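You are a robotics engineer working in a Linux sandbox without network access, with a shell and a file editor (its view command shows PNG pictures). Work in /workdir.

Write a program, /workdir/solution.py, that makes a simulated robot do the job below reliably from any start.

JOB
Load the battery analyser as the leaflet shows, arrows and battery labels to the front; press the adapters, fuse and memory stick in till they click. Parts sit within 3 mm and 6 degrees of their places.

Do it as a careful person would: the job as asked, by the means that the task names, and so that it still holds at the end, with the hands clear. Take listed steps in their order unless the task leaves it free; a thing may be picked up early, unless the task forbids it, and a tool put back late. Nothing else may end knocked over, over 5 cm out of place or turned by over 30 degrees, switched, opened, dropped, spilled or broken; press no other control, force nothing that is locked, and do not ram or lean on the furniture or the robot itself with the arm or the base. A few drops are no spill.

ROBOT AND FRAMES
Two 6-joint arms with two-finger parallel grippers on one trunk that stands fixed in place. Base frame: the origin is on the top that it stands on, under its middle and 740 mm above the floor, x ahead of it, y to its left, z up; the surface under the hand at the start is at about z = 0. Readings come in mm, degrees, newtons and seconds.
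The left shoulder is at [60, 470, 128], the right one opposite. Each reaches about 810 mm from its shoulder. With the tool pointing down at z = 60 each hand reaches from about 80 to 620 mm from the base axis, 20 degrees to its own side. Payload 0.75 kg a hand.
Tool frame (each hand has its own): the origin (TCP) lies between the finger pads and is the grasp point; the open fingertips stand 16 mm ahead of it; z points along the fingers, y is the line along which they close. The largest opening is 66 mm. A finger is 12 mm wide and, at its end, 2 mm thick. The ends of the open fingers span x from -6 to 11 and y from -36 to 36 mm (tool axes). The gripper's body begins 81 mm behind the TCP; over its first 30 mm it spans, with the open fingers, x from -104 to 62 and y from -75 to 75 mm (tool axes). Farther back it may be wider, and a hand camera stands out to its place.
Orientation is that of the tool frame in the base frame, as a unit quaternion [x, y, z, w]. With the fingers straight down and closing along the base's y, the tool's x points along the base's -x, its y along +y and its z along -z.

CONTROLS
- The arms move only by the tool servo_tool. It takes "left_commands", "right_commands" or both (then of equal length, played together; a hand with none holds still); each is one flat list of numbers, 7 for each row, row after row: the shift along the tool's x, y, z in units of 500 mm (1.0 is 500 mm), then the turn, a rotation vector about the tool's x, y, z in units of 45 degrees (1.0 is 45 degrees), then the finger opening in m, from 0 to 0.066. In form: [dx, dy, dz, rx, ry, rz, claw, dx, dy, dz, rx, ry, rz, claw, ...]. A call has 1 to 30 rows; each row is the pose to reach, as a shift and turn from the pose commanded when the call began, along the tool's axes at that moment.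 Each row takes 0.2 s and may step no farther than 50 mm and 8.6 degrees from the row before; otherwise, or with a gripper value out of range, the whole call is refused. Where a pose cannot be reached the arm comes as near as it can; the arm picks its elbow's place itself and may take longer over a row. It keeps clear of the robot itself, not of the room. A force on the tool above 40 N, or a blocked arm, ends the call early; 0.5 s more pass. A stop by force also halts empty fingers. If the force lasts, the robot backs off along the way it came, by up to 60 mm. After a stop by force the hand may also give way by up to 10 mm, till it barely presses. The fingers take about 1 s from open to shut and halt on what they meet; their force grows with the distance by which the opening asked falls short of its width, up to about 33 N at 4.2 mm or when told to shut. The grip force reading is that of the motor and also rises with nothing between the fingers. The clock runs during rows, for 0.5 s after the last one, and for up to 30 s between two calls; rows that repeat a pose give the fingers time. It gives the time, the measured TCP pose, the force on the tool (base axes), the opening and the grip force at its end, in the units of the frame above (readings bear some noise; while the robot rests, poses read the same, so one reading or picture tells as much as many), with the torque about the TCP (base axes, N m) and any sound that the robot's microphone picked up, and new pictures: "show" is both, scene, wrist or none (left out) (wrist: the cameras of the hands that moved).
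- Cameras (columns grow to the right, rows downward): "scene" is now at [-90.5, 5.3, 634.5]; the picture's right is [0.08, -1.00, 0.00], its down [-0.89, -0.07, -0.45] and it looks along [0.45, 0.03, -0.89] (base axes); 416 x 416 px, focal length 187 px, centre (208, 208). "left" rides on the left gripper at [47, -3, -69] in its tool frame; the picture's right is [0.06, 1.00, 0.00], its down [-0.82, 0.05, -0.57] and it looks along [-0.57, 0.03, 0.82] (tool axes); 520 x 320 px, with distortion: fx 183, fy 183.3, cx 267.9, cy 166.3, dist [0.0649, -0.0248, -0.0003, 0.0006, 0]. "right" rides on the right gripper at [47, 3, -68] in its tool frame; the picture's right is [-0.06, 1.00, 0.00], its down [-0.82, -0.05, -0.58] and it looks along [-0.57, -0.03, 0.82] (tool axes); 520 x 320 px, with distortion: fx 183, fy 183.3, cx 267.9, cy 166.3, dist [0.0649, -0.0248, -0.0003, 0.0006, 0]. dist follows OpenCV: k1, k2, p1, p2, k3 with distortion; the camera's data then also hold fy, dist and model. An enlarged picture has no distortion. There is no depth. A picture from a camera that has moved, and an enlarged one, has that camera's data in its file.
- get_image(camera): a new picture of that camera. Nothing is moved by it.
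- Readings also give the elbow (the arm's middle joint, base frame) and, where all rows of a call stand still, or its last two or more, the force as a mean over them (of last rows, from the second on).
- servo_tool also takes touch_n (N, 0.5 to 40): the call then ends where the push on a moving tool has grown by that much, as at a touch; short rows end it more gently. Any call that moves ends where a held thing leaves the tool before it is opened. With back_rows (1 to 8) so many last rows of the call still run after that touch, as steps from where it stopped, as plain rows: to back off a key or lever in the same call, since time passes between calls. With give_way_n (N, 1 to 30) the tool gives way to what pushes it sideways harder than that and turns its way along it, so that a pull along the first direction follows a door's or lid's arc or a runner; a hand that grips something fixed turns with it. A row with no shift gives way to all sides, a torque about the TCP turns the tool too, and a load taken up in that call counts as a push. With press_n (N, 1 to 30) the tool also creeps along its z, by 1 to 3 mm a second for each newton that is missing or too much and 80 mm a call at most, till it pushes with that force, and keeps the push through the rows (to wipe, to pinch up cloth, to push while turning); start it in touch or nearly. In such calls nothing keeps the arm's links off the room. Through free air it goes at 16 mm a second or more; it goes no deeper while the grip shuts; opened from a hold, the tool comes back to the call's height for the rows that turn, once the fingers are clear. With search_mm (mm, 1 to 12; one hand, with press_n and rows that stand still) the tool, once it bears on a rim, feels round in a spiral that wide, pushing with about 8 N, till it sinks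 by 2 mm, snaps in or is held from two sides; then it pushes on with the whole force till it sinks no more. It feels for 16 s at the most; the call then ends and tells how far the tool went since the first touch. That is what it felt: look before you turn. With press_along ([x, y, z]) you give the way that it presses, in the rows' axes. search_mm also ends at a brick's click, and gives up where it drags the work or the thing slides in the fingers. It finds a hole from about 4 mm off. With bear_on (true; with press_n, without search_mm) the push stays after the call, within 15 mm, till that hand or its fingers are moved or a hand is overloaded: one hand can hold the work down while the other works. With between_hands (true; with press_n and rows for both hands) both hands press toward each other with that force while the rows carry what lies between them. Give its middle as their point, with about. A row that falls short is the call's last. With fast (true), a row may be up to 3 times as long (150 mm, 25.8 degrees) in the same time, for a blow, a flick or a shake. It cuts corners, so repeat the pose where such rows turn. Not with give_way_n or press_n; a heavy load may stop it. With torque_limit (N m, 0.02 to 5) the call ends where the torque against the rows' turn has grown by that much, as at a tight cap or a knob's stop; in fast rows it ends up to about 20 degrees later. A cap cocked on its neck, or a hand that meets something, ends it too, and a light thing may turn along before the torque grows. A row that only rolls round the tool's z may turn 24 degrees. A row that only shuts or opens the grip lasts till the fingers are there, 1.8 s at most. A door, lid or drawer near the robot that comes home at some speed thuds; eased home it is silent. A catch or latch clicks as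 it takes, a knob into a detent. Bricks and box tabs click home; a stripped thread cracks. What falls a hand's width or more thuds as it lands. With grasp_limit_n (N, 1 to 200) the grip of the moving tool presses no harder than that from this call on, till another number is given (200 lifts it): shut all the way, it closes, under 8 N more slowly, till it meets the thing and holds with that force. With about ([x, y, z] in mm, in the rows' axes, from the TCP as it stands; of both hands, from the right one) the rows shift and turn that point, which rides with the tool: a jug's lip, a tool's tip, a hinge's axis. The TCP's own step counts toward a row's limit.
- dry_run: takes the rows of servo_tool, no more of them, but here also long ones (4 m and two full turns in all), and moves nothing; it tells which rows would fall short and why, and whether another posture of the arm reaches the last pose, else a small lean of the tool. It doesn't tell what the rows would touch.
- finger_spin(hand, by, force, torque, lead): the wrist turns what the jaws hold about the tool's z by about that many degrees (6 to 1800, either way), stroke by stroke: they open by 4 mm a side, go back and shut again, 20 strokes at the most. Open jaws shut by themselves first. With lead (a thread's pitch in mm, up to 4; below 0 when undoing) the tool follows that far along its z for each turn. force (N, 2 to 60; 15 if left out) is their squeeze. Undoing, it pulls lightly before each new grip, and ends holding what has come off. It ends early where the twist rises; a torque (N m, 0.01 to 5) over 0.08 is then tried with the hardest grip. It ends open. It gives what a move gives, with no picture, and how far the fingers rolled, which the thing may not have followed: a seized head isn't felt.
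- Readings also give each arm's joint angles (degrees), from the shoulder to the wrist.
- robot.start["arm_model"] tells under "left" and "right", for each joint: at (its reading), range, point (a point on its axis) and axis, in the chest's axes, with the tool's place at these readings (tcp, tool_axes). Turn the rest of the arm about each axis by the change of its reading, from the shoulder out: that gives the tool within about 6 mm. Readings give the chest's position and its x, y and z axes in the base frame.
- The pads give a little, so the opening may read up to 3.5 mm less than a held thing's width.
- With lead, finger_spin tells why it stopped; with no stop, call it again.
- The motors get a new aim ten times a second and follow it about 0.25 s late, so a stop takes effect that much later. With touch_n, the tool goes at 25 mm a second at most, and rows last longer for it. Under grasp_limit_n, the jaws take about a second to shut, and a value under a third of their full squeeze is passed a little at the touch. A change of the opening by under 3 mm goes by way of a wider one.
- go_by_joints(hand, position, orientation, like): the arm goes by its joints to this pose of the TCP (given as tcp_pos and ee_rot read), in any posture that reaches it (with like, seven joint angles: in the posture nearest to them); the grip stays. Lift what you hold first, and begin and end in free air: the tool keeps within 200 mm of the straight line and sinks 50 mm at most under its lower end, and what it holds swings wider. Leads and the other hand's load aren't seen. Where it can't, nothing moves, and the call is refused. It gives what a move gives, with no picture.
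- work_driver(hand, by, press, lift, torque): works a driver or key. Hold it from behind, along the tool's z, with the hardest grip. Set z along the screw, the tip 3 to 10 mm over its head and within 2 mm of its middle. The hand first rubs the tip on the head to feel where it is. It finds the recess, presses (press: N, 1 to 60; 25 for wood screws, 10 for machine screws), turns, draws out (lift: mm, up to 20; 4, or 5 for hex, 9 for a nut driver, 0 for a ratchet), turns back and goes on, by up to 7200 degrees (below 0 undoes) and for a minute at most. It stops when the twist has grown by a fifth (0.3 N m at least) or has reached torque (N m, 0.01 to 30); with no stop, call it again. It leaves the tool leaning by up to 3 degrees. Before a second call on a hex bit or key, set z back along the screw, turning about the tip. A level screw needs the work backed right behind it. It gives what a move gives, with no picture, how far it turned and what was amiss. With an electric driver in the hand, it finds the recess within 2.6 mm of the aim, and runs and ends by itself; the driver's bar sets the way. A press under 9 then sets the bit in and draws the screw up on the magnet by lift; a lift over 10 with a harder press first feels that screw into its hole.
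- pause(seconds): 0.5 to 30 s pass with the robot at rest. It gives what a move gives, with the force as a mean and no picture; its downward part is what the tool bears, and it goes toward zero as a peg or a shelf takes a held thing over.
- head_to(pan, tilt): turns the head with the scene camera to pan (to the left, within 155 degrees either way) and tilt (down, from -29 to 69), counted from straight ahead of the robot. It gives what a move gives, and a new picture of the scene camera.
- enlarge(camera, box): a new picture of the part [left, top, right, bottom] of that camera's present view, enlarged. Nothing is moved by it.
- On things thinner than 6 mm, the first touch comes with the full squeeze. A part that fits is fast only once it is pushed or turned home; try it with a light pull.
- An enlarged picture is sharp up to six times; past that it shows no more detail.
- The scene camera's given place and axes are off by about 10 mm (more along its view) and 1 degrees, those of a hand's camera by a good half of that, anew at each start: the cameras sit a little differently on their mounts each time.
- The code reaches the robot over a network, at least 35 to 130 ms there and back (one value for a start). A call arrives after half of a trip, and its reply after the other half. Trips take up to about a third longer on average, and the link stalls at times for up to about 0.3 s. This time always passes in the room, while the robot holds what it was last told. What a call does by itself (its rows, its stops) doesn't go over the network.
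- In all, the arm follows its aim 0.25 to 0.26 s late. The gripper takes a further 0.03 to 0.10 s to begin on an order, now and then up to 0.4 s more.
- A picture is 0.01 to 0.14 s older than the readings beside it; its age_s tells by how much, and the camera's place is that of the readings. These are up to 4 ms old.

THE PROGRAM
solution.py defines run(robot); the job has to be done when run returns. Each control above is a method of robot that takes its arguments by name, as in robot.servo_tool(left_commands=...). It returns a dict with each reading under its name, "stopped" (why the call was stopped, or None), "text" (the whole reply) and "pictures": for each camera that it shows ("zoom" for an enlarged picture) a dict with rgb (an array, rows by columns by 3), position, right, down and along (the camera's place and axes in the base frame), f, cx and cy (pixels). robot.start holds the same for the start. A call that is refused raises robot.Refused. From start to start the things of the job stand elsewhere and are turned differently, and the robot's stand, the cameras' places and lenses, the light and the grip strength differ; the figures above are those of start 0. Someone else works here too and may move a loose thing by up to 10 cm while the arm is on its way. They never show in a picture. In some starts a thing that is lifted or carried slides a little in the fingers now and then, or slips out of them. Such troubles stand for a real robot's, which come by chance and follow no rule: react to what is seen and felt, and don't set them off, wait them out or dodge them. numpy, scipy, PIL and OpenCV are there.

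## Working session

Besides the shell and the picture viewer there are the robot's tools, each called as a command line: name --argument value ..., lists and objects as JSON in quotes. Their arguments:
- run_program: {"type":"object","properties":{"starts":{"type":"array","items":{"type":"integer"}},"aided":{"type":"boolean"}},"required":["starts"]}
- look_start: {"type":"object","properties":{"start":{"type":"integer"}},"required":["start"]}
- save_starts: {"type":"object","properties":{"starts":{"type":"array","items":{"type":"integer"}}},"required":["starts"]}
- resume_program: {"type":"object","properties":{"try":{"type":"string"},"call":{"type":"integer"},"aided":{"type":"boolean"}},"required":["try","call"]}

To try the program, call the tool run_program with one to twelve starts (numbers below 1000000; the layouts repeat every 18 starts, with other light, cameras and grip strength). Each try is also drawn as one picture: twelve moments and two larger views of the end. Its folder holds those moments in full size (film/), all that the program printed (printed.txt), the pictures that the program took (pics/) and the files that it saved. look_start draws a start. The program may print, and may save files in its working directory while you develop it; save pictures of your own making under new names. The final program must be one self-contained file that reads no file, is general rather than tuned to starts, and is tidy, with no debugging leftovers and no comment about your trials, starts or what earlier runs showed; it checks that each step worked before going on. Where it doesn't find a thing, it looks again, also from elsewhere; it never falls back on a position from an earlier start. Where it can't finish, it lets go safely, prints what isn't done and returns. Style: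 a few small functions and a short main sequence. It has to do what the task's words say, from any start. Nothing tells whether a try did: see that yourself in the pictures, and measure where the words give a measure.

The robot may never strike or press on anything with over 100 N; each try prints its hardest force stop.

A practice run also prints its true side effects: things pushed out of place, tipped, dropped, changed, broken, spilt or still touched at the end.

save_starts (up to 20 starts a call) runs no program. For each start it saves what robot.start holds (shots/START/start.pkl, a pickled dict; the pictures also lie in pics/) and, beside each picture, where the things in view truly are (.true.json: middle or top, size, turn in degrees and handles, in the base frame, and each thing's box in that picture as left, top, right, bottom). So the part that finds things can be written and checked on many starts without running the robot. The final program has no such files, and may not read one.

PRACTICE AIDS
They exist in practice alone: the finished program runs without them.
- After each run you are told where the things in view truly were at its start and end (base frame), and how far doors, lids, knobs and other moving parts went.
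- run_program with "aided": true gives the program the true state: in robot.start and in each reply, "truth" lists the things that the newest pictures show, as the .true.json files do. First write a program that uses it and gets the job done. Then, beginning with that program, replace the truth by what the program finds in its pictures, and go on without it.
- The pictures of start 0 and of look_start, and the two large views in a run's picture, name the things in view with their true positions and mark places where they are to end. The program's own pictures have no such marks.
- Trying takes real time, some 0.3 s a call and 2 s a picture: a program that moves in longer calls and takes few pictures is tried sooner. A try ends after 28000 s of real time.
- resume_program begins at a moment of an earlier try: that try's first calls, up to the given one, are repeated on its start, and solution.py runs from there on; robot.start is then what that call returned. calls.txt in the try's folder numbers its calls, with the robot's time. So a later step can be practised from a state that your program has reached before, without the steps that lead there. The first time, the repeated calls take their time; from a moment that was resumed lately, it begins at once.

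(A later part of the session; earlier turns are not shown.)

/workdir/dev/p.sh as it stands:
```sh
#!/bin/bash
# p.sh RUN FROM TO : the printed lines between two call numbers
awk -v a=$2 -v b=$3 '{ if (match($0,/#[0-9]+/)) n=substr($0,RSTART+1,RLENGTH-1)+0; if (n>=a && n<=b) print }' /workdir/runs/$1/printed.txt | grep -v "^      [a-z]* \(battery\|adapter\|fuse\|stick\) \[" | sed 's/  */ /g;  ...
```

run_program --starts '[17,2,4,14,15,16]' --aided true

```text
start 17: the program ran to its end; ended at 775 s after 582 calls; force stops 0; side effects: none; picture: runs/018_start17/film.png
truly, at the start (base frame, mm): white battery middle [217.0, -234.0, 36.0], turned -90.0 degrees; black battery middle [142.0, -319.0, 41.0], turned -90.0 degrees; green battery middle [217.0, -319.0, 35.0], turned -90.0 degrees; orange battery middle [142.0, -234.0, 39.0], turned -90.0 degrees; blue adapter middle [290.0, 211.0, 22.0], turned 103.0 degrees; red adapter middle [194.0, 293.0, 22.0], turned 71.0 degrees; yellow adapter middle [70.0, 153.0, 18.0], turned 155.0 degrees; grey adapter middle [325.0, 381.0, 20.0], turned -148.0 degrees; memory stick middle [292.0, -234.0, 34.0], turned -90.0 degrees; blade fuse middle [370.0, -306.0, 15.0], turned -174.0 degrees; battery analyser middle [217.0, 1.0, 40.0], turned -90.0 degrees; analyser leaflet middle [464.0, -27.0, 133.0], turned -94.0 degrees; analyser board middle [217.0, 1.0, 12.0], turned -90.0 degrees
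truly, at the end (base frame, mm): white battery middle [195.0, 115.0, 101.0], turned -90.0 degrees; black battery middle [196.0, 39.0, 105.0], turned -90.0 degrees; green battery middle [195.0, -37.0, 99.0], turned -89.0 degrees; orange battery middle [195.0, -112.0, 102.0], turned -90.0 degrees; blue adapter middle [195.0, 114.0, 75.0], turned -90.0 degrees; red adapter middle [195.0, 38.0, 74.0], turned -90.0 degrees; yellow adapter middle [195.0, -37.0, 74.0], turned -89.0 degrees; grey adapter middle [195.0, -112.0, 74.0], turned -90.0 degrees; memory stick middle [266.0, -134.0, 86.0], turned -90.0 degrees; blade fuse middle [265.0, -84.0, 74.0], turned -90.0 degrees
ess_n': 1} F [-2.4, -3.0, 0.7] w 7.8  []
      part at [  48.  -133.1   84.5    0.7   -0.    -0.1] true [  49. -135.   86.    0.] tilt 1
 #571 look_at a0.82 .78/29 [  48.  -134.8   86.    -0.2    0.5   -0.5] true [  49. -135.   86.    0.] tilt 1
#582 t=775 survey .70/56 .65/53 .79/54 .79/57 .73/50 .80/69 .67/42 .78/59 .91/22 .57/17
the analyser is loaded
                                                                                                                                                                                                                                                                                                                                                                                                                                                                                                                                                                                                                                                                                                                                                                                                                                                                                                                                                                                                                                                                                                                                                                                                                                                                                                                                                                                                                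                                                                                                                                                                                                                                                                                                                                                                                                                                                                                                                                                                                                                                                                
END calls 582 t 775 cpu 133 setbacks ['#321 it does not go home', '#347 it does not go home', '#474 it is not where it was seen'] not done []

start 2: the program ran to its end; ended at 760 s after 668 calls; force stops 0; side effects: none; picture: runs/018_start2/film.png
truly, at the start (base frame, mm): white battery middle [367.0, -184.0, 36.0], turned -90.0 degrees; black battery middle [292.0, -269.0, 41.0], turned -90.0 degrees; green battery middle [367.0, -269.0, 35.0], turned -90.0 degrees; orange battery middle [292.0, -184.0, 39.0], turned -90.0 degrees; blue adapter middle [196.0, 458.0, 14.0], turned 136.0 degrees; red adapter middle [362.0, 340.0, 22.0], turned 120.0 degrees; yellow adapter middle [422.0, 490.0, 14.0], turned -173.0 degrees; grey adapter middle [220.0, 218.0, 18.0], turned -147.0 degrees; memory stick middle [442.0, -184.0, 34.0], turned -90.0 degrees; blade fuse middle [160.0, -18.0, 14.0], turned 135.0 degrees; battery analyser middle [367.0, 51.0, 40.0], turned -90.0 degrees; analyser board middle [367.0, 51.0, 12.0], turned -90.0 degrees; analyser leaflet middle [612.0, 33.0, 133.0], turned -89.0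 degrees
truly, at the end (base frame, mm): white battery middle [346.0, 166.0, 101.0], turned -90.0 degrees; black battery middle [346.0, 89.0, 105.0], turned -90.0 degrees; green battery middle [346.0, 14.0, 99.0], turned -90.0 degrees; orange battery middle [346.0, -61.0, 102.0], turned -90.0 degrees; blue adapter middle [346.0, 164.0, 75.0], turned -90.0 degrees; red adapter middle [346.0, 89.0, 74.0], turned -90.0 degrees; yellow adapter middle [346.0, 14.0, 74.0], turned -90.0 degrees; grey adapter middle [346.0, -61.0, 74.0], turned -90.0 degrees; memory stick middle [416.0, -83.0, 86.0], turned -90.0 degrees; blade fuse middle [416.0, -34.0, 74.0], turned -90.0 degrees; battery analyser middle [368.0, 51.0, 40.0], turned -90.0 degrees
true [  49. -134.   86.    0.] tilt 3
   #653 right {'press_n': 1} F [-8.7, -7.9, 2.8] w 8.0  []
      part at [  48.6 -133.    83.8    2.2   -0.7   -0.1] true [  48. -134.   86.    0.] tilt 3
 #657 look_at a0.83 .71/29 [  47.9 -134.5   85.9   -0.1    0.3    0.4] true [  48. -134.   86.    0.] tilt 2
#668 t=759 survey .70/55 .72/58 .87/68 .80/59 .65/58 .73/83 .67/50 .78/65 .83/25 .59/21
the analyser is loaded
                                                                                                                                                                                                                                                                                                                                                                                                                                                                                                                                                                                                                                                                                                                                                                                                                                                                                                                                                                                                                                                                                                                                                                                                                                                                                 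                                                                                                                                                                                                                                                                                                                                                                                                                                                                                                                                                                                                                                                                                                                                                                                               
END calls 668 t 759 cpu 122 setbacks ['#208 it is not where it was seen'] not done []

start 4: the program ran to its end; ended at 1260 s after 734 calls; force stops 0; side effects: none; picture: runs/018_start4/film.png
truly, at the start (base frame, mm): white battery middle [217.0, -234.0, 36.0], turned -90.0 degrees; black battery middle [142.0, -319.0, 41.0], turned -90.0 degrees; green battery middle [217.0, -319.0, 35.0], turned -90.0 degrees; orange battery middle [142.0, -234.0, 39.0], turned -90.0 degrees; blue adapter middle [351.0, 323.0, 20.0], turned -66.0 degrees; red adapter middle [207.0, 387.0, 19.0], turned -8.0 degrees; yellow adapter middle [151.0, 264.0, 22.0], turned -46.0 degrees; grey adapter middle [88.0, 162.0, 20.0], turned 65.0 degrees; memory stick middle [292.0, -234.0, 34.0], turned -90.0 degrees; blade fuse middle [80.0, -256.0, 5.0], turned 79.0 degrees; analyser leaflet middle [469.0, -33.0, 133.0], turned -88.0 degrees; battery analyser middle [217.0, 1.0, 40.0], turned -90.0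 degrees; analyser board middle [217.0, 1.0, 12.0], turned -90.0 degrees
truly, at the end (base frame, mm): white battery middle [195.0, 113.0, 100.0], turned -90.0 degrees; black battery middle [195.0, 38.0, 105.0], turned -90.0 degrees; green battery middle [195.0, -28.0, 103.0], turned -89.0 degrees; orange battery middle [142.0, -234.0, 39.0], turned -90.0 degrees; blue adapter middle [195.0, 113.0, 74.0], turned -90.0 degrees; red adapter middle [195.0, 38.0, 74.0], turned -90.0 degrees; yellow adapter middle [195.0, -37.0, 74.0], turned -90.0 degrees; grey adapter middle [195.0, -112.0, 74.0], turned -90.0 degrees; memory stick middle [292.0, -234.0, 34.0], turned -90.0 degrees; blade fuse middle [80.0, -256.0, 5.0], turned 79.0 degrees; analyser leaflet middle [469.0, -33.0, 133.0], turned -88.0 degrees
ory stick
                                                                                                                                                                                                                                                                                                                                                                                                                                                                                                                                                                                                                                                                                                                                                                                                                                                                                                                                                                                                                                                                                                                                                                                                                                                                                                                                                                                                                                                                                                                                                                                                                               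                                                                                                                                                                                                                                                                                                                                                                                                                                                 
END calls 734 t 1260 cpu 236 setbacks ['#356 it does not stand in its place', '#383 it is not found', '#410 it is not found', '#437 it is not found', '#464 it is not found', '#491 it is not found', '#518 it is not found', '#545 it is not found', '#572 it is not found', '#599 it is not found', '#626 it is not found', '#653 it is not found', '#680 it is not found', '#707 it is not found', '#734 it is not found'] not done ['green battery', 'orange battery', 'blade fuse', 'memory stick']

start 14: the program ran to its end; ended at 972 s after 700 calls; force stops 0; side effects: none; picture: runs/018_start14/film.png
truly, at the start (base frame, mm): white battery middle [367.0, -184.0, 36.0], turned -90.0 degrees; black battery middle [292.0, -269.0, 41.0], turned -90.0 degrees; green battery middle [367.0, -269.0, 35.0], turned -90.0 degrees; orange battery middle [292.0, -184.0, 39.0], turned -90.0 degrees; blue adapter middle [276.0, 448.0, 18.0], turned 17.0 degrees; red adapter middle [430.0, 385.0, 22.0], turned -37.0 degrees; yellow adapter middle [93.0, 115.0, 14.0], turned -116.0 degrees; grey adapter middle [465.0, 266.0, 22.0], turned 100.0 degrees; memory stick middle [442.0, -184.0, 34.0], turned -90.0 degrees; blade fuse middle [508.0, -228.0, 5.0], turned -108.0 degrees; battery analyser middle [367.0, 51.0, 40.0], turned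 -90.0 degrees; analyser board middle [367.0, 51.0, 12.0], turned -90.0 degrees; analyser leaflet middle [610.0, 45.0, 133.0], turned -90.0 degrees
truly, at the end (base frame, mm): white battery middle [345.0, 165.0, 100.0], turned -91.0 degrees; black battery middle [345.0, 89.0, 105.0], turned -90.0 degrees; green battery middle [344.0, 14.0, 99.0], turned -90.0 degrees; orange battery middle [281.0, -98.0, 29.0], turned 7.0 degrees; blue adapter middle [345.0, 164.0, 74.0], turned -91.0 degrees; red adapter middle [345.0, 89.0, 74.0], turned -90.0 degrees; yellow adapter middle [345.0, 14.0, 75.0], turned -90.0 degrees; grey adapter middle [344.0, -61.0, 76.0], turned -90.0 degrees; memory stick middle [442.0, -184.0, 34.0], turned -90.0 degrees; blade fuse middle [416.0, -34.0, 74.0], turned -89.0 degrees; battery analyser middle [367.0, 51.0, 40.0], turned -90.0 degrees
                                                                                                                                                                                                                                                                                                                                                                                                                                                                                                                                                                                                                                                                                                                                                                                                                                                                                                                                                                                                                                                                                                                                                                                                                                                                                                                                                                                                                                                                                                                                                                     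                                                                                                                                                                                                                                  
END calls 700 t 972 cpu 201 setbacks ['#215 a move was refused: row 1 steps farther than a row can; nothing moved', '#589 it does not go home', '#631 it is not where it was seen', '#652 it is not where it was seen', '#689 no grasp leads to its place', '#690 no grasp leads to its place', '#691 no grasp leads to its place', '#692 no grasp leads to its place', '#692 no grasp leads to its place', '#692 no grasp leads to its place', '#692 no grasp leads to its place', '#692 no grasp leads to its place', '#692 no grasp leads to its place', '#692 no grasp leads to its place', '#692 no grasp leads to its place', '#692 no grasp leads to its place', '#692 no grasp leads to its place', '#692 no grasp leads to its place'] not done ['orange battery', 'memory stick']

start 15: the program ran to its end; ended at 1371 s after 756 calls; force stops 0; side effects: none; picture: runs/018_start15/film.png
truly, at the start (base frame, mm): white battery middle [217.0, -234.0, 36.0], turned -90.0 degrees; black battery middle [142.0, -319.0, 41.0], turned -90.0 degrees; green battery middle [217.0, -319.0, 35.0], turned -90.0 degrees; orange battery middle [142.0, -234.0, 39.0], turned -90.0 degrees; blue adapter middle [113.0, 321.0, 22.0], turned 5.0 degrees; red adapter middle [221.0, 424.0, 14.0], turned 126.0 degrees; yellow adapter middle [358.0, 320.0, 18.0], turned -78.0 degrees; grey adapter middle [81.0, 173.0, 19.0], turned 171.0 degrees; memory stick middle [292.0, -234.0, 34.0], turned -90.0 degrees; blade fuse middle [331.0, -315.0, 22.0], turned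 -64.0 degrees; analyser leaflet middle [476.0, 22.0, 133.0], turned -92.0 degrees; battery analyser middle [217.0, 1.0, 40.0], turned -90.0 degrees; analyser board middle [217.0, 1.0, 12.0], turned -90.0 degrees
truly, at the end (base frame, mm): white battery middle [195.0, 113.0, 100.0], turned -89.0 degrees; black battery middle [195.0, 37.0, 105.0], turned -90.0 degrees; green battery middle [195.0, -30.0, 103.0], turned -89.0 degrees; orange battery middle [142.0, -235.0, 39.0], turned -90.0 degrees; blue adapter middle [195.0, 113.0, 74.0], turned -89.0 degrees; red adapter middle [195.0, 38.0, 74.0], turned -90.0 degrees; yellow adapter middle [195.0, -38.0, 75.0], turned -90.0 degrees; grey adapter middle [195.0, -112.0, 74.0], turned -90.0 degrees; memory stick middle [292.0, -235.0, 34.0], turned -90.0 degrees; blade fuse middle [331.0, -316.0, 22.0], turned -64.0 degrees; analyser leaflet middle [476.0, 22.0, 133.0], turned -92.0 degrees
ory stick
                                                                                                                                                                                                                                                                                                                                                                                                                                                                                                                                                                                                                                                                                                                                                                                                                                                                                                                                                                                                                                                                                                                                                                                                                                                                                                                                                                                                                                                                                 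                                                                                                                                                                                                                                                                                                                                                                                                                                                                                                                                                                                               
END calls 756 t 1371 cpu 314 setbacks ['#378 it does not stand in its place', '#405 it is not found', '#432 it is not found', '#459 it is not found', '#486 it is not found', '#513 it is not found', '#540 it is not found', '#567 it is not found', '#594 it is not found', '#621 it is not found', '#648 it is not found', '#675 it is not found', '#702 it is not found', '#729 it is not found', '#756 it is not found'] not done ['green battery', 'orange battery', 'blade fuse', 'memory stick']

start 16: the program ran to its end; ended at 850 s after 628 calls; force stops 0; side effects: none; picture: runs/018_start16/film.png
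truly, at the start (base frame, mm): white battery middle [217.0, -234.0, 36.0], turned -90.0 degrees; black battery middle [142.0, -319.0, 41.0], turned -90.0 degrees; green battery middle [217.0, -319.0, 35.0], turned -90.0 degrees; orange battery middle [142.0, -234.0, 39.0], turned -90.0 degrees; blue adapter middle [102.0, 211.0, 22.0], turned -171.0 degrees; red adapter middle [227.0, 416.0, 14.0], turned -119.0 degrees; yellow adapter middle [219.0, 258.0, 22.0], turned -99.0 degrees; grey adapter middle [350.0, 303.0, 20.0], turned 29.0 degrees; memory stick middle [292.0, -234.0, 34.0], turned -90.0 degrees; blade fuse middle [-30.0, -181.0, 14.0], turned -84.0 degrees; battery analyser middle [217.0, 1.0, 40.0], turned -90.0 degrees; analyser leaflet middle [465.0, 5.0, 133.0], turned -90.0 degrees; analyser board middle [217.0, 1.0, 12.0], turned -90.0 degrees
truly, at the end (base frame, mm): white battery middle [196.0, 114.0, 100.0], turned -90.0 degrees; black battery middle [195.0, 39.0, 105.0], turned -90.0 degrees; green battery middle [196.0, -37.0, 99.0], turned -90.0 degrees; orange battery middle [196.0, -112.0, 102.0], turned -90.0 degrees; blue adapter middle [195.0, 113.0, 74.0], turned -90.0 degrees; red adapter middle [195.0, 38.0, 74.0], turned -90.0 degrees; yellow adapter middle [195.0, -37.0, 74.0], turned -90.0 degrees; grey adapter middle [196.0, -112.0, 74.0], turned -90.0 degrees; memory stick middle [266.0, -134.0, 86.0], turned -90.0 degrees; blade fuse middle [266.0, -84.0, 74.0], turned -90.0 degrees
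-133.7   82.5    1.2   -0.3    0.6] true [  49. -135.   86.    0.] tilt 1
   #609 right {'press_n': 1} F [2.9, 4.4, 6.9] w 7.7  []
      part at [  48.3 -133.7   82.7    1.2   -0.4    0.6] true [  49. -135.   86.    0.] tilt 1
 #613 look_at a0.85 .80/32 [  48.1 -134.9   86.1   -0.3    0.5   -0.3] true [  49. -135.   86.    0.] tilt 1
#628 t=849 survey .71/69 .69/65 .87/65 .81/68 .77/59 .75/83 .65/50 .80/67 .87/28 .59/21
the analyser is loaded
                                                                                                                                                                                                                                                                                                                                                                                                                                                                                                                                                                                                                                                                                                                                                                                                                                                                                                                                                                                                                                                                                                                                                                                                                                                                                                                                                                                                                                                                                                                                                                                                                                                                                                                                                                                                                                                                                                                                                                                                                                 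                                               
END calls 628 t 849 cpu 101 setbacks [] not done []
```

```bash
cd /workdir && for a in "4 322 357" "15 340 379" "17 296 380"; do set -- $a; echo == $1; dev/p.sh 018_start$1 $2 $3 170 | grep -v "settle\|press_n': 1}" ; done
```

```text
== 4
 #328 in_hand a0.81 .61/39 b.60/39 [-21.2 -38.2 117.4 -0. 0.5 0.3] true [-22. -41. 120. 2.] tilt 4 w 4.8
 #338 in_hand a0.79 .60/38 b.61/38 [-20.6 -37.2 117.3 0.3 -0.1 0.1] true [-22. -40. 120. 2.] tilt 4 w 4.8
 #344 in_hand a0.83 .60/38 b.61/38 [-22.1 -37.5 119.3 -0.3 0.2 -0.2] true [-23. -40. 122. 2.] tilt 4 w 4.8
 #345 right {'press_n': 5} F [1.2, 5.6, 10.2] w 4.8 []
 part at [-20.2 -36. 109.5 0.3 -0. -0.4] true [-21. -40. 113. 2.] tilt 6
 #346 right {'press_n': 9, 'search_mm': 3} F [-1.5, -4.6, -2.3] w 4.8 d): it sank and bears again, or is held from two sides; the commanded po ['the right tool went since
 part at [-20.7 -27.4 101.4 1.6 0.2 -0.1] true [-22. -35. 108. 2.] tilt 22
 #347 right {'press_n': 18} F [2.5, 10.3, 22.5] w 4.8 []
 part at [-20.9 -20.1 94.5 4.3 -0.7 -0. ] true [-22. -30. 103. 2.] tilt 32
 part at [-21. -21.7 94.5 3.6 -0.5 -0.1] true [-22. -31. 103. 2.] tilt 33
 #352 look_at a0.82 .72/40 [-22. -37.9 98.4 0.2 -0.8 -0.4] true [-22. -28. 103. 1.] tilt 39
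green battery: it does not stand in its place
END calls 734 t 1260 cpu 236 setbacks ['#356 it does not stand in its place', '#383 it is not found', '#410 it is not found', '#437 it is not found', '#464 it is not foun
== 15
 #346 in_hand a0.81 .45/41 b.55/37 [-21.5 -35.8 116.4 3. -0.9 0. ] true [-22. -39. 119. 0.] tilt 1 w 4.8
 #356 in_hand a0.80 .57/39 b.57/37 [-20.7 -35.2 116.6 0.6 0.3 0.3] true [-21. -38. 119. 0.] tilt 4 w 4.8
 #366 in_hand a0.83 .60/39 b.60/39 [-22.3 -37.8 118. -0.2 0.3 0. ] true [-23. -41. 121. 0.] tilt 5 w 4.8
 #367 right {'press_n': 5} F [3.1, 6.1, 14.5] w 4.8 []
 part at [-21.1 -36.6 110.5 0.2 0.1 0.1] true [-22. -40. 113. 0.] tilt 5
 #368 right {'press_n': 9, 'search_mm': 3} F [2.0, 4.2, 15.5] w 4.8 ['the right tool went since the first touch: [-0.9, 8.0, -6.9]']
 part at [-21.5 -27.3 103.3 2.5 -0.7 0.5] true [-22. -35. 108. 0.] tilt 19
 #369 right {'press_n': 18} F [4.5, 12.0, 18.7] w 4.8 []
 part at [-21.7 -21.4 96.6 4.1 -1.2 0.7] true [-22. -31. 104. 0.] tilt 30
 part at [-21.8 -24. 97.6 3.2 -0.9 0.7] true [-22. -34. 105. 0.] tilt 31
 #374 look_at a0.76 .63/30 b.69/32 [-22.8 -37.5 98.5 0. -0.2 0.1] true [-22. -30. 103. 1.] tilt 45
green battery: it does not stand in its place
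END calls 756 t 1371 cpu 314 setbacks ['#378 it does not stand in its place', '#405 it is not found', '#432 it is not found', '#459 it is not found', '#486 it is not foun
== 17
#296 t=428 PLAN green battery right w 5.7 z [-0.01, -0.0, -1.0] -> [-22. -37.5 72. 0. 0. 0. ] z [0.0, 0.0, -1.0] q [73. 20. 81. 2. 78. -16.]
 #303 in_hand a0.87 .47/41 b.48/41 [-21. -38. 133.1 0.5 -0.4 -0.7] true [-21. -38. 134. 0.] tilt 0 w 4.7
 #313 in_hand a0.82 .41/41 b.54/37 [-21.2 -35.4 117.8 3.4 -1. -0.3] true [-22. -38. 120. 1.] tilt 0 w 4.7
 #318 in_hand a0.81 .58/39 b.59/38 [-21.8 -37.4 117.8 0.4 0.3 -0.4] true [-23. -40. 120. 1.] tilt 4 w 4.7
 #319 right {'press_n': 5} F [1.2, 3.2, 10.4] w 4.7 []
 part at [-20.5 -36.1 110.7 0.8 0.2 -0.5] true [-22. -39. 113. 1.] tilt 5
 #320 right {'press_n': 9, 'search_mm': 3} F [-2.1, -4.7, -1.2] w 4.7 d): it sank and bears again, or is held from two sides; the commanded po ['the right tool went since
 part at [-21.2 -32. 105.5 1.7 -0.2 -0.5] true [-22. -38. 110. 1.] tilt 18
 part at [-21.2 -31.9 105.5 1.7 -0.3 -0.5] true [-22. -38. 110. 1.] tilt 18
green battery: it does not go home
#322 t=471 PLAN green battery right w 5.7 z [-0.01, -0.03, -1.0] -> [-22. -37.5 72. 0. 0. 0. ] z [-0.02, -0.07, -1.0] q [73. 23. 77. 1. 83. -17.]
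 #328 in_hand a0.84 .46/39 b.61/42 [-22. -39.9 130.8 -8.8 -0.4 -0.6] true [-23. -42. 134. 1.] tilt 18 w 4.7
#328 t=473 PLAN green battery right w 5.7 z [-0.02, -0.07, -1.0] -> [-22. -37.5 72. 0. 0. 0. ] z [-0.03, 0.08, -1.0] q [71. 17. 86. 5. 72. -20.]
 #334 in_hand a0.86 .53/62 b.55/64 [-21.7 -37.9 133.1 -0.7 0.2 0.3] true [-22. -41. 136. 2.] tilt 9 w 4.7
 #344 in_hand a0.83 .56/62 b.61/59 [-21.9 -37.8 117.6 -0.8 0. -0.1] true [-23. -41. 120. 1.] tilt 9 w 4.7
 #345 right {'press_n': 5} F [1.7, 4.7, 11.4] w 4.7 []
 part at [-20.5 -35.7 109. -0.3 -0.1 -0.4] true [-21. -39. 112. 1.] tilt 9
 #346 right {'press_n': 9, 'search_mm': 3} F [0.0, -3.5, -1.7] w 4.7 d): it sank and bears again, or is held from two sides; the commanded po ['the right tool went since 
 part at [-21.5 -30.2 104.2 1. -0.5 -0.3] true [-22. -37. 109. 1.] tilt 21
 part at [-21.2 -29.6 104.2 1.1 -0.5 -0.3] true [-22. -37. 109. 1.] tilt 21
green battery: it does not go home
#348 t=509 PLAN green battery right w 5.7 z [-0.01, 0.12, -0.99] -> [-22. -37.5 72. 0. 0. 0. ] z [-0.02, 0.1, -0.99] q [71. 16. 87. 5. 70. -20.]
 #354 in_hand a0.84 .50/67 b.66/69 [-21.6 -40.3 134.7 -8.5 -1.3 0.9] true [-22. -44. 139. 2.] tilt 22 w 4.7
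#354 t=511 PLAN green battery right w 5.7 z [-0.01, 0.1, -0.99] -> [-22. -37.5 72. 0. 0. 0. ] z [-0.03, 0.25, -0.97] q [69. 11. 95. 9. 60. -23.]
 #360 in_hand a0.86 .59/113 b.72/106 [-22.7 -41.6 136.6 -10.1 0.5 0.1] true [-23. -42. 139. 1.] tilt 13 w 4.7
#360 t=515 PLAN green battery right w 5.7 z [-0.03, 0.26, -0.97] -> [-22. -37.5 72. 0. 0. 0. ] z [-0.02, 0.42, -0.91] q [68. 6. 105. 16. 46. -30.]
 #366 in_hand a0.84 .75/135 b.83/137 [-22.3 -38.1 133.5 -3.2 -0.2 -0.2] true [-23. -38. 135. 1.] tilt 3 w 4.7
 #373 in_hand a0.86 .72/134 b.78/135 [-21.8 -37.3 118.9 -0.6 0.2 0.6] true [-22. -37. 120. 2.] tilt 1 w 4.7
 #374 right {'press_n': 5} F [0.7, -0.8, 8.5] w 4.7 []
 part at [-21.1 -36.6 96.1 -0.3 0.3 0.2] true [-21. -37. 98. 1.] tilt 1
 #375 right {'press_n': 18} F [-1.0, -8.0, 19.6] w 4.7 []
 part at [-20.6 -34.9 95.9 0.8 0.4 -0.3] true [-21. -36. 99. 1.] tilt 2
 part at [-21.6 -35.9 96.2 0.1 0.2 0.2] true [-22. -37. 99. 1.] tilt 2
 #380 look_at a0.85 .73/64 [-22.2 -37.7 98.4 -0. -0.9 1. ] true [-22. -37. 99. 1.] tilt 0
END calls 582 t 775 cpu 133 setbacks ['#321 it does not go home', '#347 it does not go home', '#474 it is not where it was seen'] not done []
```

```bash
cd /workdir; ls; ls src dev; wc -l src/*; ls runs | tail -20
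```

```text
dev
pics
runs
shots
solution.py
src
start0
view
dev:
G.pkl
base.py
cal1.py
cal2.py
cal3.pkl
cal3.py
cal4.py
dbg.py
ed.py
lib.py
mk.sh
mont.py
p.sh
run_data.py
run_exp1.py
run_exp2.py
run_exp3.py
show.py
surv.py
t1.py
t10.py
t11.py
t12.py
t13.py
t14.py
t15.py
t16.py
t17.py
t18.py
t19.py
t2.py
t20.py
t3.py
t4.py
t5.py
t6.py
t7.py
t8.py
t9.py
v.py
vis.py

src:
a_geometry.py
b_things.py
c_vision.py
d_kinematics.py
e_arm.py
f_bench.py
g_locate.py
h_plan.py
i_handling.py
  162 src/a_geometry.py
  102 src/b_things.py
  251 src/c_vision.py
   79 src/d_kinematics.py
  135 src/e_arm.py
  145 src/f_bench.py
  111 src/g_locate.py
  141 src/h_plan.py
  206 src/i_handling.py
 1332 total
011_start8
012_start13
013_start10
014_start10
015_start0
015_start13
015_start17
015_start2
015_start5
015_start8
016_start10
017_start0
017_start17
017_start2
018_start14
018_start15
018_start16
018_start17
018_start2
018_start4
```

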